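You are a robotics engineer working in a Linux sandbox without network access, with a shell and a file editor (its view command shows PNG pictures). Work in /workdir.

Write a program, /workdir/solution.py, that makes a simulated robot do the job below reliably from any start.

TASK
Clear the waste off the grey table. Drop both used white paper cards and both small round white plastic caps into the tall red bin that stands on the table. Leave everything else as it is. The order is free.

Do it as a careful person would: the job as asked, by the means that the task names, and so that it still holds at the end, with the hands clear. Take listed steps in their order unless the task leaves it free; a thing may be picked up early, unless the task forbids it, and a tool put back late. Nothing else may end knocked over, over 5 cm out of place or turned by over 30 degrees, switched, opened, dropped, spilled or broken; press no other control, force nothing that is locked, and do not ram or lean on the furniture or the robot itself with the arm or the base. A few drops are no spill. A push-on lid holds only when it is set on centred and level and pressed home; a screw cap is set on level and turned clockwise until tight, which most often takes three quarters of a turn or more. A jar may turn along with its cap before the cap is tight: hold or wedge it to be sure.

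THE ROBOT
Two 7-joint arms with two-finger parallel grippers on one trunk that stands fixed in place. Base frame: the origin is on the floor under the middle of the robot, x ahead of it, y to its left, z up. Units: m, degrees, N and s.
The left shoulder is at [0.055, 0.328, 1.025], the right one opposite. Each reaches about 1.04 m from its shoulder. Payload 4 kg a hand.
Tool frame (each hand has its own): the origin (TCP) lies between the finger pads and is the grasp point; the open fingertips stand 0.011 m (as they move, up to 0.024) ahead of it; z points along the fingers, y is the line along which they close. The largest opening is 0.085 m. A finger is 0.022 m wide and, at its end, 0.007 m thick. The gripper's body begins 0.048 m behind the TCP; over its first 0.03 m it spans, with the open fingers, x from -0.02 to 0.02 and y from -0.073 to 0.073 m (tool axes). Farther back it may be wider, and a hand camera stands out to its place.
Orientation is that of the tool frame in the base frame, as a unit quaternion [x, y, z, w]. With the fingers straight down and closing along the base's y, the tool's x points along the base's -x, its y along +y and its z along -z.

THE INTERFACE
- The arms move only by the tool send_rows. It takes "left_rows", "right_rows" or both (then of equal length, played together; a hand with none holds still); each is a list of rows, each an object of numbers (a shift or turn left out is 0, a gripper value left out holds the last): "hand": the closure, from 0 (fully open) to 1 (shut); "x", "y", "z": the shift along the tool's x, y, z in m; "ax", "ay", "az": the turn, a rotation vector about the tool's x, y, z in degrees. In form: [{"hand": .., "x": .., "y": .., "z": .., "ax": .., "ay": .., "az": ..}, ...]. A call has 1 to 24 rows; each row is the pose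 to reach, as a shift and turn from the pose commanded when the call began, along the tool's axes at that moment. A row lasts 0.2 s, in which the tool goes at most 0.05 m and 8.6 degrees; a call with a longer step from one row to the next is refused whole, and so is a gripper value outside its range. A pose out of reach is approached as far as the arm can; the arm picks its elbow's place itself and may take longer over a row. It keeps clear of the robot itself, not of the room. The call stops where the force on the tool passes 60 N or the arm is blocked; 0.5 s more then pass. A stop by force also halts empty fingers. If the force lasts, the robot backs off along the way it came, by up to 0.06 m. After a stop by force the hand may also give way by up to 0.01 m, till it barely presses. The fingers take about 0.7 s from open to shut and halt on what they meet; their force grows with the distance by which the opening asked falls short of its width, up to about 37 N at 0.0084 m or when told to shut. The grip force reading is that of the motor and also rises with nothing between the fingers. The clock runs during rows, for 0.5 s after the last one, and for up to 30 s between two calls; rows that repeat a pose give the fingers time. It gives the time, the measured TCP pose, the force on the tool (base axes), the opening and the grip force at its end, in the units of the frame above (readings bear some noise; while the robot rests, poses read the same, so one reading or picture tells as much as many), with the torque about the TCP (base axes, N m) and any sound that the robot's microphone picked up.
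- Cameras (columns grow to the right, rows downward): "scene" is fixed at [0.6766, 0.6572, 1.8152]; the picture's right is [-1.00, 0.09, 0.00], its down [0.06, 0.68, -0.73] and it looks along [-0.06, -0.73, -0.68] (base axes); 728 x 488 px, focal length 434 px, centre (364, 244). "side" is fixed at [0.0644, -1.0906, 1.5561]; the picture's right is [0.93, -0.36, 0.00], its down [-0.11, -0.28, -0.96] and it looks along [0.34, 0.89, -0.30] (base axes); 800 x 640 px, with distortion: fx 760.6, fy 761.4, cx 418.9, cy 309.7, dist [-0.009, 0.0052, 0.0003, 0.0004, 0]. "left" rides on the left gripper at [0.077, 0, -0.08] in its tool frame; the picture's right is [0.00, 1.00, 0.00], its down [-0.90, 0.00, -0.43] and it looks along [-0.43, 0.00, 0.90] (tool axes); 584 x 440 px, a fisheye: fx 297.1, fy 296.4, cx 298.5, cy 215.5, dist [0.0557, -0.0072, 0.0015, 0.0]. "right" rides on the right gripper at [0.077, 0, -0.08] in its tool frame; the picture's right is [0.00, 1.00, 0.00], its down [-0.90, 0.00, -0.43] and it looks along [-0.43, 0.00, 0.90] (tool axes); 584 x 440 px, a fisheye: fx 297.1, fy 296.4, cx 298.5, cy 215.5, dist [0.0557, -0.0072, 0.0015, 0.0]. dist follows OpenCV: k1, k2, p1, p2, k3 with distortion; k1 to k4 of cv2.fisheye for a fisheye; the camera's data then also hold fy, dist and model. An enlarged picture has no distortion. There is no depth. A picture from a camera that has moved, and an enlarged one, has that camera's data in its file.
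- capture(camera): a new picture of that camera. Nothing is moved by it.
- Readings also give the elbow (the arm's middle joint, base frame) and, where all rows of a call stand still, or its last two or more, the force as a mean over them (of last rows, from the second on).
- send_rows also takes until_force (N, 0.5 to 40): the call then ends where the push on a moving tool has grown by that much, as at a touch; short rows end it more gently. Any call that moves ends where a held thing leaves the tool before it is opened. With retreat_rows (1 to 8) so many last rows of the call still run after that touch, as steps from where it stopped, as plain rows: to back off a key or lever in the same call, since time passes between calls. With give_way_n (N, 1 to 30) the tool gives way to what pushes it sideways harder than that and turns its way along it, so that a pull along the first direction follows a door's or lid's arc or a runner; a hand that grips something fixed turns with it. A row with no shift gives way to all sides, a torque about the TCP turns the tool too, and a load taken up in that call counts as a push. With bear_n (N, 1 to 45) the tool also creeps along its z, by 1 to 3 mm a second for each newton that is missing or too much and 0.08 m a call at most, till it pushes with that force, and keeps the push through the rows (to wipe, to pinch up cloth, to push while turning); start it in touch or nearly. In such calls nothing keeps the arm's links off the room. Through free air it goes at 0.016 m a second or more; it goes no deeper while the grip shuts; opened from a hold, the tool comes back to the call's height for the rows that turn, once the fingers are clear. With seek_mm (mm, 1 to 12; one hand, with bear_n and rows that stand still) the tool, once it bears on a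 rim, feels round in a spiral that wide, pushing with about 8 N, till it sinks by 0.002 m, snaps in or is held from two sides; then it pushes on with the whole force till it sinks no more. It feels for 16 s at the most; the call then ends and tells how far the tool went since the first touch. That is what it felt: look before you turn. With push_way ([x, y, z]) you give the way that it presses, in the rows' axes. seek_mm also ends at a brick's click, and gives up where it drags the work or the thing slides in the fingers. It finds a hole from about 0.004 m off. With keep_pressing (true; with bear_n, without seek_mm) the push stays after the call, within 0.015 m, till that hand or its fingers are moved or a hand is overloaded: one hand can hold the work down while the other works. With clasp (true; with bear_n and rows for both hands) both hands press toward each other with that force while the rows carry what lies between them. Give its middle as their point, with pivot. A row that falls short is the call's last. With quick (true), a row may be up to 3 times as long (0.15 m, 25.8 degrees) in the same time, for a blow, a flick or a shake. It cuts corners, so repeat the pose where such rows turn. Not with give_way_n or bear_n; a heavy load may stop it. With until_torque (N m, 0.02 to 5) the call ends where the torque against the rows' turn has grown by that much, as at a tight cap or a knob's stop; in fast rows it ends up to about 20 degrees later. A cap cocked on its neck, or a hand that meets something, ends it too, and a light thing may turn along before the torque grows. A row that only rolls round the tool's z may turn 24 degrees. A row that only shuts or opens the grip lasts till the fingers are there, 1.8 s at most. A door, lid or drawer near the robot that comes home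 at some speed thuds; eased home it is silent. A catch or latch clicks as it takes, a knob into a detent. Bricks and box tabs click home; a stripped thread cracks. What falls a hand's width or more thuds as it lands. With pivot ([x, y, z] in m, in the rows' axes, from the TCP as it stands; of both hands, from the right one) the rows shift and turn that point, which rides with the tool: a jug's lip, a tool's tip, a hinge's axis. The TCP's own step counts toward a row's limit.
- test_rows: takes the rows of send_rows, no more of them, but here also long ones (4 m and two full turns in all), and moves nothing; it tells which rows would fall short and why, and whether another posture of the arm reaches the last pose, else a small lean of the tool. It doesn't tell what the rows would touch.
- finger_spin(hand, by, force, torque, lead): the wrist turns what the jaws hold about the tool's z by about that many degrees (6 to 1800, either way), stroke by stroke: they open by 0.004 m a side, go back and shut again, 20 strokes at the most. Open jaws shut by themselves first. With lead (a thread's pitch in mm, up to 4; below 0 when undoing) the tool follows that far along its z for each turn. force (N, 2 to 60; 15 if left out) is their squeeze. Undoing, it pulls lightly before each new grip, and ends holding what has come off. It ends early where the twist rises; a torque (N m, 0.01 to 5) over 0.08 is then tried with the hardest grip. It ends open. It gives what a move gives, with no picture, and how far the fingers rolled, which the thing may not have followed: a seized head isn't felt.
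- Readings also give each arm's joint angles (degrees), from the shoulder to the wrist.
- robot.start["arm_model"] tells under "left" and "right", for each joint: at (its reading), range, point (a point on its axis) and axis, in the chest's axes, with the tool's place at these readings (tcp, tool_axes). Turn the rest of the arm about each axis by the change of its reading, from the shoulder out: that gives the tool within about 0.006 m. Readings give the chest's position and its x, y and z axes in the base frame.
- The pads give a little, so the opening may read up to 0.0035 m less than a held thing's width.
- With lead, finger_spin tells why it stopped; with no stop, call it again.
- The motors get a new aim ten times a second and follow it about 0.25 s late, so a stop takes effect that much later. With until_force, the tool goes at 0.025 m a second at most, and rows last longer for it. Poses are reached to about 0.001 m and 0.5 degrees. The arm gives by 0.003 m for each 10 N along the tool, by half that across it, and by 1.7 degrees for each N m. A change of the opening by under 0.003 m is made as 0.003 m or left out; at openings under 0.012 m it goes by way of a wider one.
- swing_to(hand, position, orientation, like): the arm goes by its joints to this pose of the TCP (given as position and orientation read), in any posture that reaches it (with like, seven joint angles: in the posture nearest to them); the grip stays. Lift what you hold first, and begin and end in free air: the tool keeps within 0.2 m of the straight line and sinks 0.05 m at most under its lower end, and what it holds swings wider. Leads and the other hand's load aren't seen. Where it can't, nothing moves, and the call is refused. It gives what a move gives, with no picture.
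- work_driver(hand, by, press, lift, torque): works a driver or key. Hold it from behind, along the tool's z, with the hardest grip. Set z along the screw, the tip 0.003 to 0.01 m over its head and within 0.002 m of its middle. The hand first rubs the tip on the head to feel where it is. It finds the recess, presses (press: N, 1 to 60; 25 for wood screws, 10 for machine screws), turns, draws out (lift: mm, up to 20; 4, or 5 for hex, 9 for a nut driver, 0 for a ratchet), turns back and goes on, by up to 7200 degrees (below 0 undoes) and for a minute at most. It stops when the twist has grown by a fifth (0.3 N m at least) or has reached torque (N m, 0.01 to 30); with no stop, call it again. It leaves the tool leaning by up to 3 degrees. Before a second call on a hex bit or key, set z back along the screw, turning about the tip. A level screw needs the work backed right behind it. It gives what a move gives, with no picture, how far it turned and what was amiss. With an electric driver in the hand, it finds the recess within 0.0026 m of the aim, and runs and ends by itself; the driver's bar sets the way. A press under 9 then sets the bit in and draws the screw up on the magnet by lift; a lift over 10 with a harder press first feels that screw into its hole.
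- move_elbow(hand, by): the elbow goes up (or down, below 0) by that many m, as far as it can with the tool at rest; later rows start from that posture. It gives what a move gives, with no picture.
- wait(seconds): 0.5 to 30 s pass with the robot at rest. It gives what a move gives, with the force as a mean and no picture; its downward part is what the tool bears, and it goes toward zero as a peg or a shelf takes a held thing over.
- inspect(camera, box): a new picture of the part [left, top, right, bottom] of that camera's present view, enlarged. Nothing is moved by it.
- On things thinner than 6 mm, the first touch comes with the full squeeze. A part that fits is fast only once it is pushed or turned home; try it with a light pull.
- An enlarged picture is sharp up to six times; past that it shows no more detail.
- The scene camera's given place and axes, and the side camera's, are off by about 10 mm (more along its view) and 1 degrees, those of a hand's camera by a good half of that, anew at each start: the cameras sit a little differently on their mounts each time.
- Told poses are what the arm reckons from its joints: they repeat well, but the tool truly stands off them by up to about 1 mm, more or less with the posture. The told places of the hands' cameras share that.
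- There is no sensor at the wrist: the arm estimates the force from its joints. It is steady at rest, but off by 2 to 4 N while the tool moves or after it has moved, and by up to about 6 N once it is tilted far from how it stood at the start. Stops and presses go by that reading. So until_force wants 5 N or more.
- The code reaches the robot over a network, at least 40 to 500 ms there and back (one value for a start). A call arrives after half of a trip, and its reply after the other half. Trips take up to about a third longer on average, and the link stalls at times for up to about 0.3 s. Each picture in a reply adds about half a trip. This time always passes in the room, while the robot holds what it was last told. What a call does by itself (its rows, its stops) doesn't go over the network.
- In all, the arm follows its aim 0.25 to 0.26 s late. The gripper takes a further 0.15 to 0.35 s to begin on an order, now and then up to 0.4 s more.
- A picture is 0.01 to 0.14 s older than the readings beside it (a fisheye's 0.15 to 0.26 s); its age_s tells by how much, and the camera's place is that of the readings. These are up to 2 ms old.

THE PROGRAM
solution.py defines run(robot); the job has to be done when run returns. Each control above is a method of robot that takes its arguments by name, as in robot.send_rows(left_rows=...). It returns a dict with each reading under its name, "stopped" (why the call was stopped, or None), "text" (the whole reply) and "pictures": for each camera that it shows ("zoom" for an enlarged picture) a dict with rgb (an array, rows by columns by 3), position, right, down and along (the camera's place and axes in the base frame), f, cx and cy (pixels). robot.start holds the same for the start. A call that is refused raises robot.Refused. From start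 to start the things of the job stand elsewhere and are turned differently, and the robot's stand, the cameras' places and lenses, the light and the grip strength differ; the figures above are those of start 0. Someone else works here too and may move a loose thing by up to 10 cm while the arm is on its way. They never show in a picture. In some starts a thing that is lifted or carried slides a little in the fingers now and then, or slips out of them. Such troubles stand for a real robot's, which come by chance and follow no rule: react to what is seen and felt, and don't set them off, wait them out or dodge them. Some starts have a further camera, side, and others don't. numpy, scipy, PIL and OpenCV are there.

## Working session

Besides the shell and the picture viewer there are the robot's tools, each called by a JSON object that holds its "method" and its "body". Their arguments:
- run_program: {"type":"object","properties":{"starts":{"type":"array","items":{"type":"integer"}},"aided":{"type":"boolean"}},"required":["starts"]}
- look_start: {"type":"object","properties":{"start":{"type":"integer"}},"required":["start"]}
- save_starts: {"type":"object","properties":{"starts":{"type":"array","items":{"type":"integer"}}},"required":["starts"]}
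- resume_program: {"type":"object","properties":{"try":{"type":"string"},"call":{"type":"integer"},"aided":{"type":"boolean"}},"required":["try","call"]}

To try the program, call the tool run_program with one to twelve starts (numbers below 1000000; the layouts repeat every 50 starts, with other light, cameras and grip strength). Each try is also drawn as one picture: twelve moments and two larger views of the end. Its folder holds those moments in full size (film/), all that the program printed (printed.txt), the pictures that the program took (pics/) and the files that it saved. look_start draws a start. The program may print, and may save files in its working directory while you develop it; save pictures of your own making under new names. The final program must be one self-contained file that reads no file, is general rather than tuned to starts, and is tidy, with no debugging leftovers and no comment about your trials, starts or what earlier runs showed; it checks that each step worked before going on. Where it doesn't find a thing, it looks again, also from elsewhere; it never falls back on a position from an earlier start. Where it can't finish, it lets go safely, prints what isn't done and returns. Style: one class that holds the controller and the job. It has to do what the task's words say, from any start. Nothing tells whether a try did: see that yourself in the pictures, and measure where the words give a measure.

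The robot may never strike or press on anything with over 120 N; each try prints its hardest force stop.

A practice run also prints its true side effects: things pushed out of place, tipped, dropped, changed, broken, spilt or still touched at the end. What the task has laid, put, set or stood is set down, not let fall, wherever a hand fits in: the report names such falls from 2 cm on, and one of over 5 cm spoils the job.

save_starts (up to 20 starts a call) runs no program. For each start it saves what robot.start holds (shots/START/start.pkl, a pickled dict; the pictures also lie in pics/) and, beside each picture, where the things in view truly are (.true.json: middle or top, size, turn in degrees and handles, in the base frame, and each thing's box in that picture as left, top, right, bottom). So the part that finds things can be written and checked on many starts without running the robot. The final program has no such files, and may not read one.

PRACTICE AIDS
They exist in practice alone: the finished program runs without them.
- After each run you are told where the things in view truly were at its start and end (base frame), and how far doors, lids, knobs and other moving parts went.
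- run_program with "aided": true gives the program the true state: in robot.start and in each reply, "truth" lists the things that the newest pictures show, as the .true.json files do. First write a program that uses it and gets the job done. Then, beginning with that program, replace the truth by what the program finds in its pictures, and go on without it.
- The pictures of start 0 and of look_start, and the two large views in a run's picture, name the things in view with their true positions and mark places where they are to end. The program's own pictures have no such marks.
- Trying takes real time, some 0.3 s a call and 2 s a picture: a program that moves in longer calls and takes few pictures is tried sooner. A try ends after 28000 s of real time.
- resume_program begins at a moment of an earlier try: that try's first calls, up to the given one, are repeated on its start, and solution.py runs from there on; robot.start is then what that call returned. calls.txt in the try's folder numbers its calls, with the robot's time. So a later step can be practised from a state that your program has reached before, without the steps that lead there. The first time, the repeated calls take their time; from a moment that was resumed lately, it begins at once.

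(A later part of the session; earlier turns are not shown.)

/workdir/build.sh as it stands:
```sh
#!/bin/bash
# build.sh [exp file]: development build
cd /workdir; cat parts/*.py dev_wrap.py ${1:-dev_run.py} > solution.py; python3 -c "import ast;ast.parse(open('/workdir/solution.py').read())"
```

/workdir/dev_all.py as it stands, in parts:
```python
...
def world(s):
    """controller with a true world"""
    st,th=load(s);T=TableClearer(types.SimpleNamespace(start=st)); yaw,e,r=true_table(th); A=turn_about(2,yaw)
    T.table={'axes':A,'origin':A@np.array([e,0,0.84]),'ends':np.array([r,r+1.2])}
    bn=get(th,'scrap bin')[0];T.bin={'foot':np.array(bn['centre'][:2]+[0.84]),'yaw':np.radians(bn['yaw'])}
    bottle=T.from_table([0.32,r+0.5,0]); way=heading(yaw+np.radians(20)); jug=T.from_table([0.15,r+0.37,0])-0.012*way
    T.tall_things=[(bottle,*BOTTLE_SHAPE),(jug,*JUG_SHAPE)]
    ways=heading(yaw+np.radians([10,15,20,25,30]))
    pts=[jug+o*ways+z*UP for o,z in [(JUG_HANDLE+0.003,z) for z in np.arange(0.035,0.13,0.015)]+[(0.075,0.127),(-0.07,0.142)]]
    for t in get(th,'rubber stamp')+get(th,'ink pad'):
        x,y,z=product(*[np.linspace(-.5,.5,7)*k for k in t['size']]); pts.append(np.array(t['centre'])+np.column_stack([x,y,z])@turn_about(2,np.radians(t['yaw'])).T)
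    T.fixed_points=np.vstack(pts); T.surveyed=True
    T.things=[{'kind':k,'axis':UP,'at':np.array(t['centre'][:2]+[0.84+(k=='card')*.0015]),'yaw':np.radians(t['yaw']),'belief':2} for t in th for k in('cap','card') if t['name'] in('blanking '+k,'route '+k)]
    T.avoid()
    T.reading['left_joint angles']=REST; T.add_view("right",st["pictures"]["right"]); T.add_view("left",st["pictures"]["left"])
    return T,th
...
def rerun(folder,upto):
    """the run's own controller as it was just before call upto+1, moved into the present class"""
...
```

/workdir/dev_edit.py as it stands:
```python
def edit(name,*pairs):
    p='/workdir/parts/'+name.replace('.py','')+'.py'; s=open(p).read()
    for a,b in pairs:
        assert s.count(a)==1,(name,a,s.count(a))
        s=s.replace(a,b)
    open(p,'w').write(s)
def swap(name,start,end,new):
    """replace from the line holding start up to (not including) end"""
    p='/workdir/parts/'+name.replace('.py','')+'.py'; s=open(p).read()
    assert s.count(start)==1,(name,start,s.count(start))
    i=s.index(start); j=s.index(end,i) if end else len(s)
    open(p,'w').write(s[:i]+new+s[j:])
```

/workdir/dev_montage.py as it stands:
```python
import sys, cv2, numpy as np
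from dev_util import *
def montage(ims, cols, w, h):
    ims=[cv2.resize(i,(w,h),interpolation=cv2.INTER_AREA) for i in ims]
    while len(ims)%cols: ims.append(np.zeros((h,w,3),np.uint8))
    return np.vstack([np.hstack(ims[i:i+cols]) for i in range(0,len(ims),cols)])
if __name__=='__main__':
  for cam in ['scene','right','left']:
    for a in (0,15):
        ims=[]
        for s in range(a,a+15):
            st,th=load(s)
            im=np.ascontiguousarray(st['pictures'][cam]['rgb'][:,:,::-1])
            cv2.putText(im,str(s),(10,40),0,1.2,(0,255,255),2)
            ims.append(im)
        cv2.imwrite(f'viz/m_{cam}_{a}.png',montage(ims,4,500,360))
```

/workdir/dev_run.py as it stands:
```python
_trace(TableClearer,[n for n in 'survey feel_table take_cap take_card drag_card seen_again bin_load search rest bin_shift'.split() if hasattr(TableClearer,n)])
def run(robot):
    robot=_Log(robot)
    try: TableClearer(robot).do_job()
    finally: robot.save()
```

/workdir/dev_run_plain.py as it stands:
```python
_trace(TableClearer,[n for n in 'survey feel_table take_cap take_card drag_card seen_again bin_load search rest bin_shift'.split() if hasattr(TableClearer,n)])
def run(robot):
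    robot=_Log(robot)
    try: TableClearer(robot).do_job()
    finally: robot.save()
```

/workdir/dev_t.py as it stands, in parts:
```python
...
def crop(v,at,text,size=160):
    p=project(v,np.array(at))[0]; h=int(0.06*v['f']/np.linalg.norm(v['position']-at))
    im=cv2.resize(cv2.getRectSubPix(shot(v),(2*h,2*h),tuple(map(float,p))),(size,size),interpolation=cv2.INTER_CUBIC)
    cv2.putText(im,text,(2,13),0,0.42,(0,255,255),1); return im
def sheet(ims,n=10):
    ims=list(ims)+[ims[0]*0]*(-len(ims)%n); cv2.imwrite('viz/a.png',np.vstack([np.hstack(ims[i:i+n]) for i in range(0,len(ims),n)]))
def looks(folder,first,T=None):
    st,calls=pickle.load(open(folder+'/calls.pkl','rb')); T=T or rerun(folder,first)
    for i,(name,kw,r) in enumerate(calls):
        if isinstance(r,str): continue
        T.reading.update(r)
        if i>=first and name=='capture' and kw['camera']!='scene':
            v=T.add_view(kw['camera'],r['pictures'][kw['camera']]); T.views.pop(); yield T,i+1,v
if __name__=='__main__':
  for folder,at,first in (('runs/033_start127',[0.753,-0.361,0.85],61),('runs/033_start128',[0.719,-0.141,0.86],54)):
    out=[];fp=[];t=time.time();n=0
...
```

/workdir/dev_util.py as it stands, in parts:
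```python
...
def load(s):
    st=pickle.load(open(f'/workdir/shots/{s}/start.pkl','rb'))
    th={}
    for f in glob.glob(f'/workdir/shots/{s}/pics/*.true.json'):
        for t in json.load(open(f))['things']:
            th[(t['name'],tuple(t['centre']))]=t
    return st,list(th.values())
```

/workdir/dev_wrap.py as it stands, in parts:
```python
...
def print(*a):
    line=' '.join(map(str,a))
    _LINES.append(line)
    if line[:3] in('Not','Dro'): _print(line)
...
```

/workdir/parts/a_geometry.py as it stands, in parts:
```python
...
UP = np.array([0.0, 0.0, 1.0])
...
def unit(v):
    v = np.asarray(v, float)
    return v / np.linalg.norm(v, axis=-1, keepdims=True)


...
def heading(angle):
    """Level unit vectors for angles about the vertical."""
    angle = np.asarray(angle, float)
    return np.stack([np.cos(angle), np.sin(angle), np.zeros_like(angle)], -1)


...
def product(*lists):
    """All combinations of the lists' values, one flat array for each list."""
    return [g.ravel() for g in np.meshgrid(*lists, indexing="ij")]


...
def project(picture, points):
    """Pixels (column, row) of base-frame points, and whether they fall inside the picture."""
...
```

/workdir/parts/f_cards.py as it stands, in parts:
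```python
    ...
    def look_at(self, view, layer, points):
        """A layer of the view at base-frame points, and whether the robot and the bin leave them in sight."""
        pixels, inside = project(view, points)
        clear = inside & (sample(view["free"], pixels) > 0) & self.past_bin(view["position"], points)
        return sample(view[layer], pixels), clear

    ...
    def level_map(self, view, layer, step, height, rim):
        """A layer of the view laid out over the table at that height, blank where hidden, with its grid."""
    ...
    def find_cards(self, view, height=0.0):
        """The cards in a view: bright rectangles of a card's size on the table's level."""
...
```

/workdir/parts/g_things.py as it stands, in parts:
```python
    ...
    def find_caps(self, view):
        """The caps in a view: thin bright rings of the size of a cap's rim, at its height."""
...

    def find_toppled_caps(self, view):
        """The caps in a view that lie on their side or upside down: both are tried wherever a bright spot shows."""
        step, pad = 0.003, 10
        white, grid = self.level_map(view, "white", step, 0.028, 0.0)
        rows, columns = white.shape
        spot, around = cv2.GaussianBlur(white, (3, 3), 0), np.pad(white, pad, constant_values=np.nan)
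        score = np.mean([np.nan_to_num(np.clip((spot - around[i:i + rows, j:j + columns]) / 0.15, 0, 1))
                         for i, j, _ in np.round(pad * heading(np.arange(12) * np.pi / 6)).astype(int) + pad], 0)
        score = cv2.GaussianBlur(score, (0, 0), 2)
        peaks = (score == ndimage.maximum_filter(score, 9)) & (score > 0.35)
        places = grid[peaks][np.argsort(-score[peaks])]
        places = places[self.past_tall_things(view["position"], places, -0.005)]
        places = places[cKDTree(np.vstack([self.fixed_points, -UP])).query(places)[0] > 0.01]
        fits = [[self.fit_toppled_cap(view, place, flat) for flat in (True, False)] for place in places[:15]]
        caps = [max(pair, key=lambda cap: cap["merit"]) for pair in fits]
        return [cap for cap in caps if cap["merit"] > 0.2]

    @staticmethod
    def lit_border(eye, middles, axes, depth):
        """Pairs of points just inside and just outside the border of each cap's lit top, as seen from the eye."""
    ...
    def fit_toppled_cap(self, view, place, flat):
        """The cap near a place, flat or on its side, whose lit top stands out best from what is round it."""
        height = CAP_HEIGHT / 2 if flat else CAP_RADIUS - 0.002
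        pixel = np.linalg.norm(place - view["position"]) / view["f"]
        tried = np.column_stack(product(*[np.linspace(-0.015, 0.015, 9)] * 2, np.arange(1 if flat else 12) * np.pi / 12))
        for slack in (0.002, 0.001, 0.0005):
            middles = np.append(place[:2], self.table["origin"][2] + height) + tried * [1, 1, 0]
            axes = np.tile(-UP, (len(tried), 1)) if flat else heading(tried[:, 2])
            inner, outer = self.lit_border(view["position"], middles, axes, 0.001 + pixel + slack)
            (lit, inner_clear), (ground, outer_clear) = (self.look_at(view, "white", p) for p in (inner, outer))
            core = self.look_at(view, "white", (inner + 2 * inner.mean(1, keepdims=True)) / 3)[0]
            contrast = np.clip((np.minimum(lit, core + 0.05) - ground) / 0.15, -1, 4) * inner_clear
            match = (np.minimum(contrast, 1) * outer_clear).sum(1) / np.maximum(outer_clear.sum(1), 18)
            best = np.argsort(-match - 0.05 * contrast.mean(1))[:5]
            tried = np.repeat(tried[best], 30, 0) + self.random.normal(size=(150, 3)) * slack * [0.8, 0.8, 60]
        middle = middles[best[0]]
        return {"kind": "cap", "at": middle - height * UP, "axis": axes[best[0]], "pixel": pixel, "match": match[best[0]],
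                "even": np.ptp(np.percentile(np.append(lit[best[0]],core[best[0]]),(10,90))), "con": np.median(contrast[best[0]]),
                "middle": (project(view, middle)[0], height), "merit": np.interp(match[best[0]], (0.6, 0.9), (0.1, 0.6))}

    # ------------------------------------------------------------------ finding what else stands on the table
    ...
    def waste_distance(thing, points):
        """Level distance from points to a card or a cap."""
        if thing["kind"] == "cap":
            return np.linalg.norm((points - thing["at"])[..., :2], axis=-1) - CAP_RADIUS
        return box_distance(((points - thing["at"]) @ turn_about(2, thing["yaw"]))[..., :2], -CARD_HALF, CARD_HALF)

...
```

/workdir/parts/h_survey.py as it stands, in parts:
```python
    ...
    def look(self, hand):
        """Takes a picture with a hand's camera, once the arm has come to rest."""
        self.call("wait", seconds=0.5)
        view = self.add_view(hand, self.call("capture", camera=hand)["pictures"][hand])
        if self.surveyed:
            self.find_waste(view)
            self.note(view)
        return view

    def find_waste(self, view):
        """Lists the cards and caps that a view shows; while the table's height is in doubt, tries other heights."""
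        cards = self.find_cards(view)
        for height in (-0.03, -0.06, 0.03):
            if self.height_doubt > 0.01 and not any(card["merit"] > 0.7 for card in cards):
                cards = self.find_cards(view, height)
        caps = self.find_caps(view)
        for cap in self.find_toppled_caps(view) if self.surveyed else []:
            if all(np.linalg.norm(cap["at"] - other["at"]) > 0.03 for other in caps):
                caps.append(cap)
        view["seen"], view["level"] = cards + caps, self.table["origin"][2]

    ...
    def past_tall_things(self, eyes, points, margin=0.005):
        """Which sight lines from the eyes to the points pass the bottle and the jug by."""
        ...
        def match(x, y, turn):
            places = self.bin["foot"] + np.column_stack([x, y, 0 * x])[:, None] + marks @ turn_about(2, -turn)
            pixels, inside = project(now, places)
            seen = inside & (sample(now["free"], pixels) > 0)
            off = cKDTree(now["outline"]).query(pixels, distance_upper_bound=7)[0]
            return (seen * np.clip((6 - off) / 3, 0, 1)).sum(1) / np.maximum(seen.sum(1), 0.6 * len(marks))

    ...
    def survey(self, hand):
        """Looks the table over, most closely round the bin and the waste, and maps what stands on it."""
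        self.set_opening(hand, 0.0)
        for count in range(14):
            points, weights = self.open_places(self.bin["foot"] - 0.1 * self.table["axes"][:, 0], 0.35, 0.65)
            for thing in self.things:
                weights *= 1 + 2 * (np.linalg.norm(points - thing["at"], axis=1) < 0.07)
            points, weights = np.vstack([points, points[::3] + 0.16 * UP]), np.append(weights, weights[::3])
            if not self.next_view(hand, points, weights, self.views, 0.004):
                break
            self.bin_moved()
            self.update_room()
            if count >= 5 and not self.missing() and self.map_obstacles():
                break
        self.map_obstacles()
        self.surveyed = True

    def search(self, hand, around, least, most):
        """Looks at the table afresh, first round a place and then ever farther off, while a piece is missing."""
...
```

View /workdir/viz/a.png

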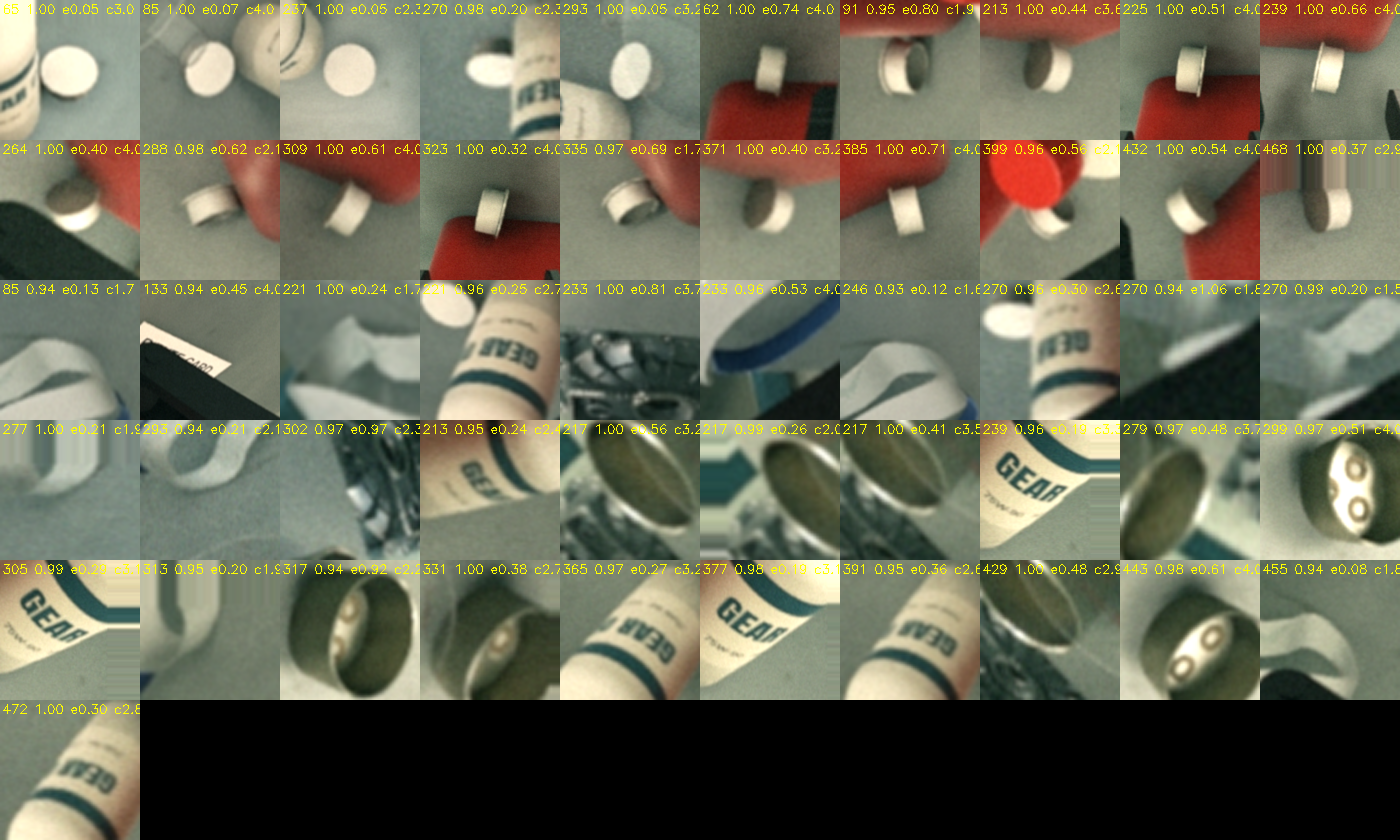

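```bash
cd /workdir && sed -n 1,27p parts/f_cards.py; sed -n 1,45p parts/b_kinematics.py; ls runs | tail -50 | tr '\n' ' '; du -sh runs; df -h /workdir | tail -1
```

```text
    # ------------------------------------------------------------------ finding the cards

    def past_bin(self, eyes, points):
        """Which sight lines from the eyes to the points pass the bin by."""
        turn = turn_about(2, self.bin["yaw"])
        a, b = (eyes - self.bin["foot"]) @ turn, (points - self.bin["foot"]) @ turn
        slope = (BIN_HALF_TOP - BIN_HALF_FOOT) / BIN_HEIGHT
        faces = np.array([(1, 0, -slope), (-1, 0, -slope), (0, 1, -slope), (0, -1, -slope), (0, 0, 1)]).T
        limits = [BIN_HALF_FOOT + 0.003] * 4 + [BIN_HEIGHT + 0.003]
        a, b = a @ faces - limits, b @ faces - limits
        crossing = a / np.where(np.abs(a - b) < 1e-9, 1e-9, a - b)
        enter, leave = np.where(a > 0, crossing, 0).max(-1), np.where(b > 0, crossing, 1).min(-1)
        return ((a > 0) & (b > 0)).any(-1) | (enter > leave)

    def look_at(self, view, layer, points):
        """A layer of the view at base-frame points, and whether the robot and the bin leave them in sight."""
        pixels, inside = project(view, points)
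        clear = inside & (sample(view["free"], pixels) > 0) & self.past_bin(view["position"], points)
        return sample(view[layer], pixels), clear

    def table_grid(self, step, height=0.0, rim=0.0):
        """Points (inward, leftward) that cover the table and a rim round it, at a height above its top."""
        right, left = self.table["ends"]
        u, v = np.arange(-rim, TABLE_DEPTH + rim, step), np.arange(right - rim, left + rim, step)
        return self.from_table(np.stack(np.broadcast_arrays(u[:, None], v, height), -1))


class TableClearer:
    """The controller and the job."""

    def __init__(self, robot):
        self.robot = robot
        self.reading = dict(robot.start)
        self.random = np.random.default_rng(0)
        self.views = []
        self.mounts = {"left": np.zeros(6), "right": np.zeros(6)}
        self.aim_doubt = {"left": 0.015, "right": 0.015}
        self.height_doubt = 0.03
        self.surveyed = self.felt = False
        self.bin = self.bin_view = self.table = None
        self.tall_things, self.fixed_points, self.low_things = [], np.zeros((0, 3)), None
        self.things = []
        self.loads = {"left": [], "right": []}
        self.way_back = None
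        self.hand = "right"
        self.binned = {"cap": 0, "card": 0}
        self.arms = {hand: self.arm_model(hand) for hand in ("left", "right")}

    # ------------------------------------------------------------------ kinematics

    def arm_model(self, hand):
        """The arm's chain with all joints at zero, when it stands stretched upward."""
        told = self.robot.start["arm_model"][hand]
        points, axes = np.array(told["point"] + [told["tcp"]]), unit(told["axis"])
        tool = np.array(told["tool_axes"]).T
        for i, angle in enumerate(np.radians(told["at"])):
            back = Rotation.from_rotvec(-angle * axes[i]).as_matrix()
            points[i + 1:] = (points[i + 1:] - points[i]) @ back.T + points[i]
            axes[i + 1:], tool = axes[i + 1:] @ back.T, back @ tool
        points += self.robot.start["chest position"]
        balls = np.array(ARM_BALLS)
        balls[:, 2] *= np.sign(points[0, 1])
        return {"points": points, "steps": np.diff(points, axis=0), "signs": np.sign(axes.sum(1)),
                "tool": Rotation.from_matrix(tool).as_matrix(), "range": np.radians(told["range"]), "balls": balls}

    def chain(self, hand, q):
        """Axes and origins of the seven joints' frames and of the tool, for rows of joint angles."""
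        arm = self.arms[hand]
        q = np.atleast_2d(q) * arm["signs"]
        axes, origins = np.empty((len(q), 8, 3, 3)), np.empty((len(q), 8, 3))
        frame, origins[:, 0] = np.eye(3), arm["points"][0]
026_start401 026_start451 026_start71 026_start72 026_start73 026_start74 027_start71 027_start75 027_start76 027_start77 027_start78 027_start79 028_start100 028_start102 028_start103 028_start104 028_start105 028_start106 029_start107 029_start108 029_start109 029_start110 029_start111 029_start112 030_start113 030_start114 030_start115 030_start116 030_start117 030_start118 031_start119 031_start120 031_start121 031_start122 031_start123 031_start124 032_start120 032_start125 033_start126 033_start127 033_start128 033_start129 033_start150 033_start152 034_start154 034_start156 034_start157 034_start158 034_start161 034_start162 12G	runs
/dev/vda        252G   14G   68G  17% /
```

```bash
cd /workdir && nproc && python - <<'EOF'
from dev_edit import *
swap('g_things','    def find_toppled_caps(self, view):','    @staticmethod\n    def lit_border','''    def find_toppled_caps(self, view):
        """The caps in a view that lie on their side or upside down: both are tried wherever a new bright spot shows."""
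        step, pad = 0.003, 10
        white, grid = self.level_map(view, "white", step, 0.028, 0.0)
        rows, columns = white.shape
        spot, around = cv2.GaussianBlur(white, (3, 3), 0), np.pad(white, pad, constant_values=np.nan)
        score = np.mean([np.nan_to_num(np.clip((spot - around[i:i + rows, j:j + columns]) / 0.15, 0, 1))
                         for i, j, _ in np.round(pad * heading(np.arange(12) * np.pi / 6)).astype(int) + pad], 0)
        score = cv2.GaussianBlur(score, (0, 0), 2)
        peaks = (score == ndimage.maximum_filter(score, 9)) & (score > 0.35)
        places = grid[peaks][np.argsort(-score[peaks])]
        places = places[self.past_tall_things(view["position"], places, -0.005)]
        fits = [[self.fit_toppled_cap(view, place, flat) for flat in (True, False)] for place in places[:25]]
        caps = [max(pair, key=lambda cap: cap["match"]) for pair in fits]
        return [cap for cap in caps if cap["match"] > 0.8]

''')
EOF
cat > dev_j.py <<'EOF'
from dev_t import *
import re,os
def bare(T,views,at):
    pts=at+0.005*UP+np.vstack([[0,0,0],0.01*heading(np.arange(6)*np.pi/3)]); out=[]
    for v in views:
        near,clear=T.look_at(v,'off edge',pts); clear&=T.past_tall_things(v['position'],pts)
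        d=np.linalg.norm(at-v['position'])
        if clear.all() and (v['position'][2]-at[2])/d>0.35:
            w=any(T.waste_distance(s,at)<0.025 for s in v['seen'] if s['merit']>0.35)
            out.append((near.min()*d/v['f'],near[0]*d/v['f'],w,d))
    return out
def job(folder):
    tr=open(folder+'/trace.txt').read(); n=int(re.search(r'feel_table call=(\d+)',tr).group(1))
    T=rerun(folder,n); sv=[v for v in T.views if v['tool'] is not None]; rows=[]
    for T,i,v in looks(folder,n,T):
        up=T.find_caps(v); cards=T.find_cards(v)
        for s in T.find_toppled_caps(v):
            mid=s['at']+s['middle'][1]*UP
            rows.append(dict(f=folder,i=i,at=s['at'],match=s['match'],even=s['even'],con=s['con'],flat=bool(s['axis'][2]),pixel=s['pixel'],
              up=min([np.linalg.norm(u['at']-s['at']) for u in up]+[9]),card=min([T.waste_distance(u,s['at']) for u in cards]+[9]),
              tall=[bool(T.past_tall_things(v['position'],mid[None],m)[0]) for m in (0,0.01)],fix=cKDTree(T.fixed_points).query(mid)[0],bare=bare(T,sv,s['at']),
              im=crop(v,mid,'',110)))
    pickle.dump(rows,open('feat/top_%s.pkl'%os.path.basename(folder),'wb'))
for f in sys.argv[1:]: job(f)
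EOF
time (ls -d runs/03[0134]* | xargs -P 2 -n 2 python dev_j.py)
```

```text
2
real	7m3.551s
user	12m55.873s
sys	0m8.291s
```

```bash
cd /workdir && cat > dev_q.py <<'EOF'
from dev_t import *
R=sum([pickle.load(open(f,'rb')) for f in sorted(glob.glob('feat/top_*.pkl'))],[])
true={'runs/033_start127':[0.753,-0.361],'runs/033_start128':[0.719,-0.141]}
for r in R:
    r['true']=r['f'] in true and np.linalg.norm(r['at'][:2]-true[r['f']])<0.03
    b=np.array(r['bare'],float).reshape(-1,4); r['n']=len(b)
    r['share']=np.mean((b[:,1]>0.012)|(b[:,2]>0)) if len(b) else -1
print(len(R),sum(r['true'] for r in R), len({(r['f'],r['i']) for r in R}))
F=[r for r in R if not r['true'] and r['up']>0.03]
for name,g in (('match.93',lambda r:r['match']>0.93),('tall0',lambda r:r['tall'][0]),('card',lambda r:r['card']>0.0),('share',lambda r:r['share']>0.45)):
    F=[r for r in F if g(r)]; print(name,len(F),sum(g(r) for r in R if r['true']))
print([(r['n'],round(r['share'],2)) for r in R if r['true']][::6])
ims=[]
for r in F[:90]:
    im=r['im'].copy(); cv2.putText(im,'%s %d %.2f'%(r['f'][-3:],r['i'],r['match']),(1,11),0,0.38,(0,255,255),1); cv2.putText(im,'%d/%.1f c%.1f %s'%(r['n'],r['share'],r['con'],'FS'[not r['flat']]),(1,105),0,0.38,(0,255,255),1); ims.append(im)
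sheet(ims,12)
EOF
python dev_q.py
```

```text
481 59 197
match.93 120 59
tall0 95 59
card 94 59
share 22 59
[(6, np.float64(0.83)), (5, np.float64(1.0)), (4, np.float64(1.0)), (6, np.float64(1.0)), (6, np.float64(1.0)), (6, np.float64(1.0)), (6, np.float64(1.0)), (6, np.float64(1.0)), (6, np.float64(1.0)), (6, np.float64(1.0))]
```

View /workdir/viz/a.png

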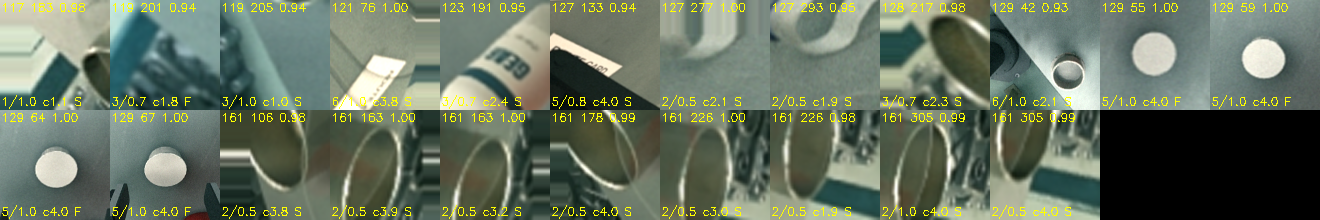

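```bash
cd /workdir && python - <<'EOF'
from dev_edit import *
swap('g_things','    def find_toppled_caps(self, view):','    @staticmethod\n    def lit_border','''    def find_toppled_caps(self, view):
        """The caps in a view that lie on their side or upside down; both are tried wherever a bright spot shows."""
        step, pad = 0.003, 10
        white, grid = self.level_map(view, "white", step, 0.028, 0.0)
        rows, columns = white.shape
        spot, around = cv2.GaussianBlur(white, (3, 3), 0), np.pad(white, pad, constant_values=np.nan)
        score = np.mean([np.nan_to_num(np.clip((spot - around[i:i + rows, j:j + columns]) / 0.15, 0, 1))
                         for i, j, _ in np.round(pad * heading(np.arange(12) * np.pi / 6)).astype(int) + pad], 0)
        score = cv2.GaussianBlur(score, (0, 0), 2)
        peaks = (score == ndimage.maximum_filter(score, 9)) & (score > 0.35)
        caps = [max((self.fit_toppled_cap(view, place, flat) for flat in (True, False)), key=lambda cap: cap["merit"])
                for place in grid[peaks][np.argsort(-score[peaks])][:25]]
        return [cap for cap in caps if cap["merit"] > 0.2 and self.was_bare(cap["at"])
                and self.past_tall_things(view["position"], cap["at"][None] + 0.02 * UP, 0.0)[0]]

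    def was_bare(self, place):
        """Whether the survey showed nothing but the table, or waste, at a place."""
        votes = []
        for view in self.survey_views:
            line, point = view["position"] - place, place[None] + 0.005 * UP
            off_edge, clear = self.look_at(view, "off edge", point)
            if clear[0] and unit(line)[2] > 0.35 and self.past_tall_things(view["position"], point, 0.015)[0]:
                votes.append(off_edge[0] * np.linalg.norm(line) / view["f"] > 0.012
                             or any(self.waste_distance(seen, place) < 0.025 for seen in view["seen"]))
        return sum(votes) + 0.5 > 0.62 * (len(votes) + 1)

''')
edit('g_things',('''        tried = np.column_stack(product(*[np.linspace(-0.015, 0.015, 9)] * 2, np.arange(1 if flat else 12) * np.pi / 12))
''','''        shifts, turns = np.linspace(-0.015, 0.015, 9), np.arange(1 if flat else 12) * np.pi / 12
        tried = np.column_stack(product(shifts, shifts, turns))
'''),('''        middle = middles[best[0]]
        return {"kind": "cap", "at": middle - height * UP, "axis": axes[best[0]], "pixel": pixel, "match": match[best[0]],
                "even": np.ptp(np.percentile(np.append(lit[best[0]],core[best[0]]),(10,90))), "con": np.median(contrast[best[0]]),
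                "middle": (project(view, middle)[0], height), "merit": np.interp(match[best[0]], (0.6, 0.9), (0.1, 0.6))}
''','''        middle, merit = middles[best[0]], 0.55 + 4 * (match[best[0]] - 1)
        return {"kind": "cap", "at": middle - height * UP, "axis": axes[best[0]], "pixel": pixel,
                "middle": (project(view, middle)[0], height), "merit": merit}
'''))
edit('b_kinematics',("        self.views = []\n","        self.views, self.survey_views = [], []\n"),("        self.surveyed = self.felt = False\n","        self.felt = False\n"))
edit('h_survey',("        if self.surveyed:\n","        if self.survey_views:\n"),("if self.surveyed else []","if self.survey_views else []"),
 ("        self.surveyed = True\n",'        self.survey_views = [view for view in self.views if view["tool"] is not None]\n'))
EOF
grep -n "surveyed" parts/*.py; sed -i 's/T.surveyed=True/T.survey_views=[]/' dev_all.py; cat parts/d_motion.py
```

```text
parts/a_geometry.py:3:The table is surveyed with a hand camera and every move is planned against what was seen.
parts/c_planning.py:34:        gap = np.minimum(TABLE_DEPTH - p[..., 0], self.bin_distance(points) - (0.0 if self.surveyed else 0.03))
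parts/c_planning.py:37:        if not self.surveyed:

    # ------------------------------------------------------------------ planning

    def rank(self, hand, positions, frames, opening, need, cost, swivels=12):
        """Ways to follow the candidate tool paths (candidate, pose), best first, as (cost, candidate, first joints)."""
        chain = self.arms[hand]["points"]
        wrist = positions - frames[..., 2] * np.ptp(chain[5:, 2])
        near = np.flatnonzero(np.linalg.norm(wrist - chain[1], axis=-1).max(1) < np.ptp(chain[1:6, 2]))
        gaps = np.concatenate([self.hand_room(hand, positions[part], frames[part], opening, need[2])
                               for part in np.array_split(near, len(near) // 2000 + 1)])
        near, gaps = near[gaps >= need[2]], gaps[gaps >= need[2]]
        near, ways = near[np.argsort(cost[near] + 60 * np.maximum(0.035 - gaps, 0))], []
        for first in range(0, min(len(near), 2000), 500):
            if len(ways) < 30:
                batch = near[first:first + 500]
                ways += [(extra + cost[batch[i]], batch[i], q) for extra, i, q in
                         self.follow(hand, *filled_in(positions[batch], frames[batch], 0.05), opening, need, swivels)]
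        return sorted(ways, key=lambda way: way[0])

    def hand_room(self, hand, positions, frames, opening, need):
        """The least gap between the hand and other things along tool paths, each followed till it falls short."""
        balls, gaps = np.array(HAND_BALLS + finger_balls(opening) + self.loads[hand]), np.ones(len(positions))
        positions, frames = filled_in(positions, frames, 0.015)
        for step in np.argsort(positions[..., 2].sum(0)):
            live = np.flatnonzero(gaps >= need)
            centres = positions[live, step, None] + balls[:, :3] @ frames[live, step].transpose(0, 2, 1)
            gaps[live] = np.minimum(gaps[live], (self.thing_distance(centres) - balls[:, 3]).min(1))
        return gaps

    def follow(self, hand, positions, frames, opening, need, swivels):
        """The postures in which the arm can follow tool paths with the needed gaps: (cost, path, first joints)."""
        q, index = self.postures(hand, positions[:, -1], frames[:, -1], swivels)
        least, room = np.full((len(q), 4), 1.0), np.full(len(q), np.pi)
        for step in range(positions.shape[1] - 1, -1, -1):
            if not len(q):
                return []
            moved, there = self.converge(hand, q, positions[index, step], frames[index, step], 3)
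            there &= np.abs(moved - q).max(1) < 0.6
            least = np.minimum(least, self.clearances(hand, moved, opening))
            room = np.minimum(room, np.minimum(self.limit_room(hand, moved), moved[:, 3] - 0.25))
            keep = there & (least >= need).all(1) & (room > 0.07)
            q, index, least, room = moved[keep], index[keep], least[keep], room[keep]
        cost = (60 * np.maximum(0.035 - least[:, 2], 0) + 20 * np.maximum(0.05 - least[:, 3], 0)
                + 30 * np.maximum(0.025 - least[:, 0], 0) + 3 * np.maximum(0.3 - room, 0)
                + 0.12 * joint_distance(q, self.joints(hand)))
        return list(zip(cost, index, q))

    def passable(self, hand, q, ends, care):
        """Which postures keep that share of the travelling gaps; near a move's ends, the gaps found there will do."""
        gaps = self.clearances(hand, np.vstack([ends, q]), self.reading[hand + "_opening"])
        away = joint_distance(q[:, None], ends)
        need = (gaps[:len(ends)] - 0.003 + 0.04 * np.maximum(away - 0.1, 0)[..., None]).min(1)
        return (gaps[len(ends):] >= np.minimum(care * TRAVEL_GAPS, need)).all(1)

    def sift(self, hand, paths, ends, care):
        """The indices of the joint paths (path, waypoint) that pass a coarse check of their gaps."""
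        kept = np.arange(len(paths))
        for share in (0.5, 0.25, 0.75, 0.1, 0.9):
            for leg in range(paths.shape[1] - 1):
                q = (1 - share) * paths[kept, leg] + share * paths[kept, leg + 1]
                kept = kept[self.passable(hand, q, ends, care)]
        return kept

    def first_clear(self, hand, paths, ends, care):
        """The index of the first of the joint paths that keeps its gaps all along, or None."""
        for batch in np.array_split(np.arange(len(paths)), len(paths) // 100 + 1):
            for i in batch[self.sift(hand, paths[batch], ends, care)][:12]:
                q = np.vstack([np.linspace(a, b, int(joint_distance(a, b) / 0.025) + 2)
                               for a, b in zip(paths[i], paths[i, 1:])])
                if self.passable(hand, q[::5], ends, care).all() and self.passable(hand, q, ends, care).all():
                    return i
        return None

    def route(self, hand, goal):
        """Joint waypoints from the present posture to the goal that keep clear of everything, or None."""
        ends, limits = np.array([self.joints(hand), goal]), self.arms[hand]["range"]
        if self.first_clear(hand, ends[None], ends, 1.0) is not None:
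            return [goal]
        for count, spread, care in ((500, 0.5, 1.0), (1500, 1.0, 1.0), (1500, 1.0, 0.6)):
            share = np.clip(self.random.uniform(-0.25, 1.25, (count, 1)), 0, 1)
            q = ends[0] + share * (ends[1] - ends[0])
            q += self.random.normal(size=q.shape) * self.random.uniform(0.1, spread, share.shape)
            q = np.clip(q, limits[:, 0] + 0.1, limits[:, 1] - 0.1)
            q = q[self.passable(hand, q, ends, care)]
            i, j = product(*(self.sift(hand, np.stack(np.broadcast_arrays(end, q), 1), ends, care) for end in ends))
            length = joint_distance(ends[0], q)[i] + joint_distance(q[i], q[j]) + joint_distance(q, ends[1])[j]
            order = np.argsort(length + 0.15 * (i != j))
            order = np.append(order[:300], self.random.permutation(order[300:20000])[:700])
            paths = np.stack(np.broadcast_arrays(ends[0], q[i[order]], q[j[order]], goal), 1)
            best = self.first_clear(hand, paths, ends, care)
            if best is not None:
                return list(paths[best, 1 + (i == j)[order[best]]:])
        return None

    # ------------------------------------------------------------------ moving

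    def call(self, control, **arguments):
        """Uses one of the robot's controls and keeps the readings that come back."""
        reply = getattr(self.robot, control)(**arguments)
        self.reading.update(reply)
        return reply

    def swing(self, hand, goal):
        """Moves along the straight joint-space line, in pieces short enough for the robot to take as they are."""
        start = self.joints(hand)
        tcp = self.chain(hand, np.linspace(start, goal, 21))[1][:, 7]
        bows = segment_distance(tcp, tcp[0], tcp[-1]).max() > 0.08
        if bows or tcp[:, 2].min() < min(tcp[0, 2], tcp[-1, 2]) - 0.025 or np.abs(goal - start).max() > 1.6:
            return self.swing(hand, (start + goal) / 2) and self.swing(hand, goal)
        axes, origins = self.chain(hand, goal)
        try:
            reply = self.call("swing_to", hand=hand, position=origins[0, 7].tolist(), like=np.degrees(goal).tolist(),
                              orientation=Rotation.from_matrix(axes[0, 7]).as_quat().tolist())
        except self.robot.Refused:
            return False
        return not reply["stopped"] and np.abs(self.joints(hand) - goal).max() < 0.2

    def travel(self, hand, goal):
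        """Goes to a posture by a clear route; False if there is none or the arm didn't get there."""
        path = self.route(hand, goal)
        return path is not None and all(self.swing(hand, q) for q in path)

    def approach(self, hand, ways):
        """Travels to the start of the best of the ranked ways that it can reach; gives its candidate, or None."""
        return next((candidate for _, candidate, q in ways[:2] + ways[2:100:16] if self.travel(hand, q)), None)

    def glide(self, hand, position, frame=None, speed=0.1, pause=0, **options):
        """Moves the tool in a straight line; gives the reason of a stop, or None."""
        here, axes = self.pose(hand)
        shift = (np.asarray(position) - here) @ axes
        turn = np.zeros(3) if frame is None else Rotation.from_matrix(axes.T @ frame).as_rotvec(degrees=True)
        count = int(min(max(np.linalg.norm(shift) / (0.2 * speed), np.linalg.norm(turn) / 6), 22 - pause)) + 1
        shares = [0.0] * pause + list(np.arange(1, count + 1) / count) + [1.0]
        rows = [dict(zip(("x", "y", "z", "ax", "ay", "az"), map(float, s * np.append(shift, turn)))) for s in shares]
        return self.call("send_rows", **{hand + "_rows": rows}, **options)["stopped"]

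    def set_opening(self, hand, opening):
        """Drives the fingers to an opening; gives the one at which they halt."""
        rows = [{"hand": float(np.clip(1 - opening / 0.085, 0, 1))}] * 2
        return self.call("send_rows", **{hand + "_rows": rows})[hand + "_opening"]
```

```bash
cd /workdir && sed -i 's/self\.surveyed/self.survey_views/g' parts/c_planning.py && sed -n 26,45p parts/c_planning.py && cp dev_run_plain.py dev_run.py && ./build.sh && awk 'length>120{print FILENAME":"FNR}' parts/*.py; rm -f feat/top_*
```

```text
        legs = np.maximum(np.hypot(p[..., 0] - 0.05, np.minimum(p[..., 1] - right, left - p[..., 1]) - 0.05) - 0.04,
                          p[..., 2] + 0.03)
        return np.minimum(slab, legs)

    def thing_distance(self, points):
        """Distance to the bin, to what else stands on the table, and to the room behind and beside it."""
        p = self.on_table(points)
        right, left = self.table["ends"]
        gap = np.minimum(TABLE_DEPTH - p[..., 0], self.bin_distance(points) - (0.0 if self.survey_views else 0.03))
        gap = np.minimum(gap, np.hypot(np.maximum(p[..., 1] - right, 0), np.maximum(-p[..., 0] - 0.05, 0)))
        gap = np.minimum(gap, left + 0.3 - p[..., 1])
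        if not self.survey_views:
            gap = np.minimum(gap, box_distance(p, (0.03, right, 0), (TABLE_DEPTH, left, BOTTLE_HEIGHT)))
        for centre, heights, radii in self.tall_things:
            side = np.hypot(points[..., 0] - centre[0], points[..., 1] - centre[1])
            side -= np.interp(p[..., 2], heights, radii)
            gap = np.minimum(gap, np.hypot(np.maximum(side, 0), np.maximum(p[..., 2] - heights[-1], 0)))
        if self.low_things is not None:
            low = p[..., 2] < 0.24
            gap[low] = np.minimum(gap[low], self.low_things.query(points[low], distance_upper_bound=0.1)[0] - 0.005)
```

{"method": "run_program", "body": {"starts": [127,128,161,153,155,159]}}

```text
start 127: the program ran to its end; ended at 600 s after 262 calls; force stops 0; side effects: none; picture: runs/035_start127/film.png
truly, at the start (base frame, m): blanking cap middle [0.617, -0.171, 0.85], turned 171.0 degrees; scrap bin middle [0.816, 0.0, 1.05], turned -180.0 degrees; blanking cap middle [0.928, -0.221, 0.85], turned 37.0 degrees; route card middle [0.58, 0.109, 0.841], turned 106.0 degrees; route card middle [0.559, -0.062, 0.841], turned -39.0 degrees; measuring jug middle [0.6, -0.43, 0.912], turned 20.0 degrees; rubber stamp middle [0.646, 0.27, 0.879], turned -90.0 degrees; bottle cap middle [0.77, -0.3, 1.023], turned -90.0 degrees
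truly, at the end (base frame, m): blanking cap middle [0.737, 0.05, 0.864], turned -177.0 degrees; scrap bin middle [0.816, 0.0, 1.05], turned 180.0 degrees; blanking cap middle [0.852, -0.003, 0.855], turned 158.0 degrees; route card middle [0.764, -0.029, 0.848], turned -150.0 degrees; route card middle [0.762, -0.022, 0.845], turned 45.0 degrees
take_cap call=54 t=144 cpu=3.8 [[0.616, -0.174]] -> False 
take_cap call=91 t=216 cpu=1.4 [[0.927, -0.223]] -> False 
search call=95 t=225 cpu=2.9  -> None [('card', [0.58, 0.107], 2.0), ('card', [0.559, -0.064], 2.0), ('card', [0.847, -0.335], 0.0), ('cap', [0.927, -0.223], 1.3)]
  [140 swing_to] REFUSED it found no way there; nothing moved
  [141 swing_to] REFUSED it found no way there; nothing moved
  [161 swing_to] REFUSED it found no way there; nothing moved
  [162 swing_to] REFUSED it found no way there; nothing moved
  [175 swing_to] t=406 p=[0.505, 0.019, 1.291] F=[3.7, -3.3, 6.0] op=0.0000 thud stopped (right hand): the held thing left the tool; the commanded pose is now the measured
bin_load call=175 t=406 cpu=3.2  -> False 
search call=180 t=417 cpu=4.0  -> None [('card', [0.847, -0.335], 0.0), ('cap', [0.927, -0.223], 1.3), ('card', [0.505, 0.122], 1.0)]
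search call=260 t=590 cpu=7.4  -> None [('card', [0.847, -0.335], 0.0)]
Dropped into the bin: 2 cards and 2 caps.

start 128: the program ran to its end; ended at 432 s after 208 calls; force stops 0; side effects: none; picture: runs/035_start128/film.png
truly, at the start (base frame, m): blanking cap middle [0.643, -0.255, 0.85], turned 149.0 degrees; scrap bin middle [0.87, -0.056, 1.05], turned 92.0 degrees; blanking cap middle [0.513, -0.23, 0.85], turned -3.0 degrees; route card middle [0.605, 0.127, 0.841], turned -48.0 degrees; route card middle [0.551, -0.036, 0.841], turned 36.0 degrees; measuring jug middle [0.6, -0.43, 0.912], turned 20.0 degrees; rubber stamp middle [0.627, 0.27, 0.879], turned -90.0 degrees; bottle cap middle [0.77, -0.3, 1.023], turned -90.0 degrees
truly, at the end (base frame, m): blanking cap middle [0.95, -0.021, 0.864], turned 144.0 degrees; scrap bin middle [0.87, -0.056, 1.05], turned 93.0 degrees; blanking cap middle [0.973, 0.035, 0.864], turned -65.0 degrees; route card middle [0.858, 0.004, 0.845], turned -87.0 degrees; route card middle [0.928, -0.106, 0.845], turned -178.0 degrees
search call=206 t=423 cpu=7.6  -> None [('cap', [0.771, -0.211], 0.4)]
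Dropped into the bin: 2 cards and 2 caps.

start 161: the program ran to its end; ended at 470 s after 236 calls; force stops 0; side effects: none; picture: runs/035_start161/film.png
truly, at the start (base frame, m): blanking cap middle [0.195, -0.625, 0.85], turned 53.0 degrees; scrap bin middle [0.564, -0.651, 1.05], turned -44.0 degrees; blanking cap middle [0.456, -0.82, 0.85], turned 126.0 degrees; route card middle [0.306, -0.443, 0.841], turned -138.0 degrees; route card middle [0.296, -0.681, 0.841], turned -56.0 degrees; measuring jug middle [0.156, -0.764, 0.912], turned -25.0 degrees; bottle cap middle [0.368, -0.792, 1.023], turned -135.0 degrees; gear oil bottle middle [0.368, -0.792, 0.934], turned -135.0 degrees; rusty washer middle [0.005, -0.928, 0.845], turned 135.0 degrees; scrap tin middle [-0.014, -0.933, 0.865], turned 135.0 degrees; rusty washer middle [-0.028, -0.919, 0.845], turned 135.0 degrees
truly, at the end (base frame, m): blanking cap middle [0.688, -0.64, 0.854], turned -127.0 degrees; scrap bin middle [0.564, -0.651, 1.05], turned -44.0 degrees; blanking cap middle [0.565, -0.623, 0.854], turned -178.0 degrees; route card middle [0.52, -0.619, 0.858], turned -67.0 degrees; route card middle [0.564, -0.714, 0.845], turned -150.0 degrees; measuring jug middle [0.156, -0.764, 0.912], turned -25.0 degrees; bottle cap middle [0.368, -0.792, 1.023], turned -135.0 degrees; gear oil bottle middle [0.368, -0.792, 0.934], turned -135.0 degrees
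take_cap call=59 t=139 cpu=2.5 [[0.194, -0.625]] -> False 
search call=234 t=461 cpu=8.2  -> None []
Dropped into the bin: 2 cards and 2 caps.

start 153: the program ran to its end; ended at 469 s after 254 calls; force stops 0; side effects: none; picture: runs/035_start153/film.png
truly, at the start (base frame, m): blanking cap middle [0.519, -0.248, 0.85], turned -54.0 degrees; scrap bin middle [0.799, -0.044, 1.05], turned 82.0 degrees; blanking cap middle [0.62, -0.266, 0.85], turned -22.0 degrees; route card middle [0.53, 0.1, 0.841], turned -90.0 degrees; route card middle [0.53, -0.06, 0.841], turned -86.0 degrees; measuring jug middle [0.6, -0.43, 0.912], turned 20.0 degrees; rubber stamp middle [0.56, 0.27, 0.879], turned -90.0 degrees; bottle cap middle [0.77, -0.3, 1.023], turned -90.0 degrees; ink pad middle [0.71, 0.25, 0.848], turned -180.0 degrees
truly, at the end (base frame, m): blanking cap middle [0.871, -0.077, 0.854], turned 58.0 degrees; scrap bin middle [0.799, -0.044, 1.05], turned 82.0 degrees; blanking cap middle [0.877, -0.042, 0.864], turned 4.0 degrees; route card middle [0.823, -0.115, 0.846], turned -32.0 degrees; route card middle [0.801, -0.049, 0.864], turned -145.0 degrees
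take_cap call=43 t=85 cpu=3.6 [[0.517, -0.25]] -> False 
search call=47 t=91 cpu=3.2  -> None [('card', [0.528, -0.064], 2.0), ('card', [0.529, 0.096], 2.0), ('cap', [0.617, -0.269], 2.0), ('card', [0.98, -0.51], 0.0), ('cap', [0.559, -0.296], 1.0)]
  [135 swing_to] t=241 p=[0.492, 0.004, 1.277] F=[0.9, -0.4, 1.8] op=0.0000 thud stopped (right hand): the held thing left the tool; the commanded pose is now the measured
bin_load call=135 t=241 cpu=4.9  -> False 
search call=140 t=252 cpu=3.7  -> None [('card', [0.53, 0.096], 2.0), ('card', [0.98, -0.51], 0.0), ('card', [0.547, -0.048], 1.0)]
search call=252 t=460 cpu=8.8  -> None []
Dropped into the bin: 2 cards and 2 caps.

start 155: the program ran to its end; ended at 433 s after 198 calls; force stops 0; side effects: none; picture: runs/035_start155/film.png
truly, at the start (base frame, m): blanking cap middle [0.361, -0.675, 0.85], turned -84.0 degrees; scrap bin middle [0.599, -0.616, 1.05], turned 43.0 degrees; blanking cap middle [0.25, -0.653, 0.85], turned -75.0 degrees; route card middle [0.438, -0.373, 0.841], turned -134.0 degrees; route card middle [0.303, -0.482, 0.841], turned 26.0 degrees; rubber stamp middle [0.622, -0.24, 0.879], turned -135.0 degrees
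truly, at the end (base frame, m): blanking cap middle [0.678, -0.566, 0.854], turned 138.0 degrees; scrap bin middle [0.599, -0.616, 1.05], turned 42.0 degrees; blanking cap middle [0.708, -0.614, 0.854], turned -88.0 degrees; route card middle [0.579, -0.545, 0.845], turned 53.0 degrees; route card middle [0.677, -0.622, 0.862], turned 60.0 degrees; measuring jug middle [0.156, -0.764, 0.912], turned -25.0 degrees; bottle cap middle [0.368, -0.792, 1.023], turned -135.0 degrees; gear oil bottle middle [0.368, -0.792, 0.934], turned -135.0 degrees
search call=197 t=426 cpu=8.0  -> None [('card', [0.329, -1.121], 0.0)]
Dropped into the bin: 2 cards and 2 caps.

start 159: the program ran to its end; ended at 424 s after 199 calls; force stops 0; side effects: none; picture: runs/035_start159/film.png
truly, at the start (base frame, m): blanking cap middle [0.23, -0.654, 0.85], turned 100.0 degrees; scrap bin middle [0.556, -0.622, 1.05], turned 40.0 degrees; blanking cap middle [0.187, -0.557, 0.85], turned 84.0 degrees; route card middle [0.436, -0.4, 0.841], turned -48.0 degrees; route card middle [0.299, -0.49, 0.841], turned -76.0 degrees; measuring jug middle [0.156, -0.764, 0.912], turned -25.0 degrees; bottle cap middle [0.368, -0.792, 1.023], turned -135.0 degrees; gear oil bottle middle [0.368, -0.792, 0.934], turned -135.0 degrees; rusty washer middle [0.005, -0.928, 0.845], turned 135.0 degrees; scrap tin middle [-0.014, -0.933, 0.865], turned 135.0 degrees; rusty washer middle [-0.028, -0.919, 0.845], turned 135.0 degrees
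truly, at the end (base frame, m): blanking cap middle [0.656, -0.577, 0.864], turned -110.0 degrees; scrap bin middle [0.556, -0.622, 1.05], turned 40.0 degrees; blanking cap middle [0.436, -0.591, 0.854], turned 74.0 degrees; route card middle [0.646, -0.641, 0.861], turned -160.0 degrees; route card middle [0.521, -0.624, 0.845], turned -44.0 degrees; measuring jug middle [0.156, -0.764, 0.912], turned -25.0 degrees; bottle cap middle [0.368, -0.792, 1.023], turned -135.0 degrees; gear oil bottle middle [0.368, -0.792, 0.934], turned -135.0 degrees
search call=197 t=415 cpu=7.8  -> None [('card', [0.173, -1.09], 0.1), ('cap', [-0.044, -0.999], 0.5)]
Dropped into the bin: 2 cards and 2 caps.
```

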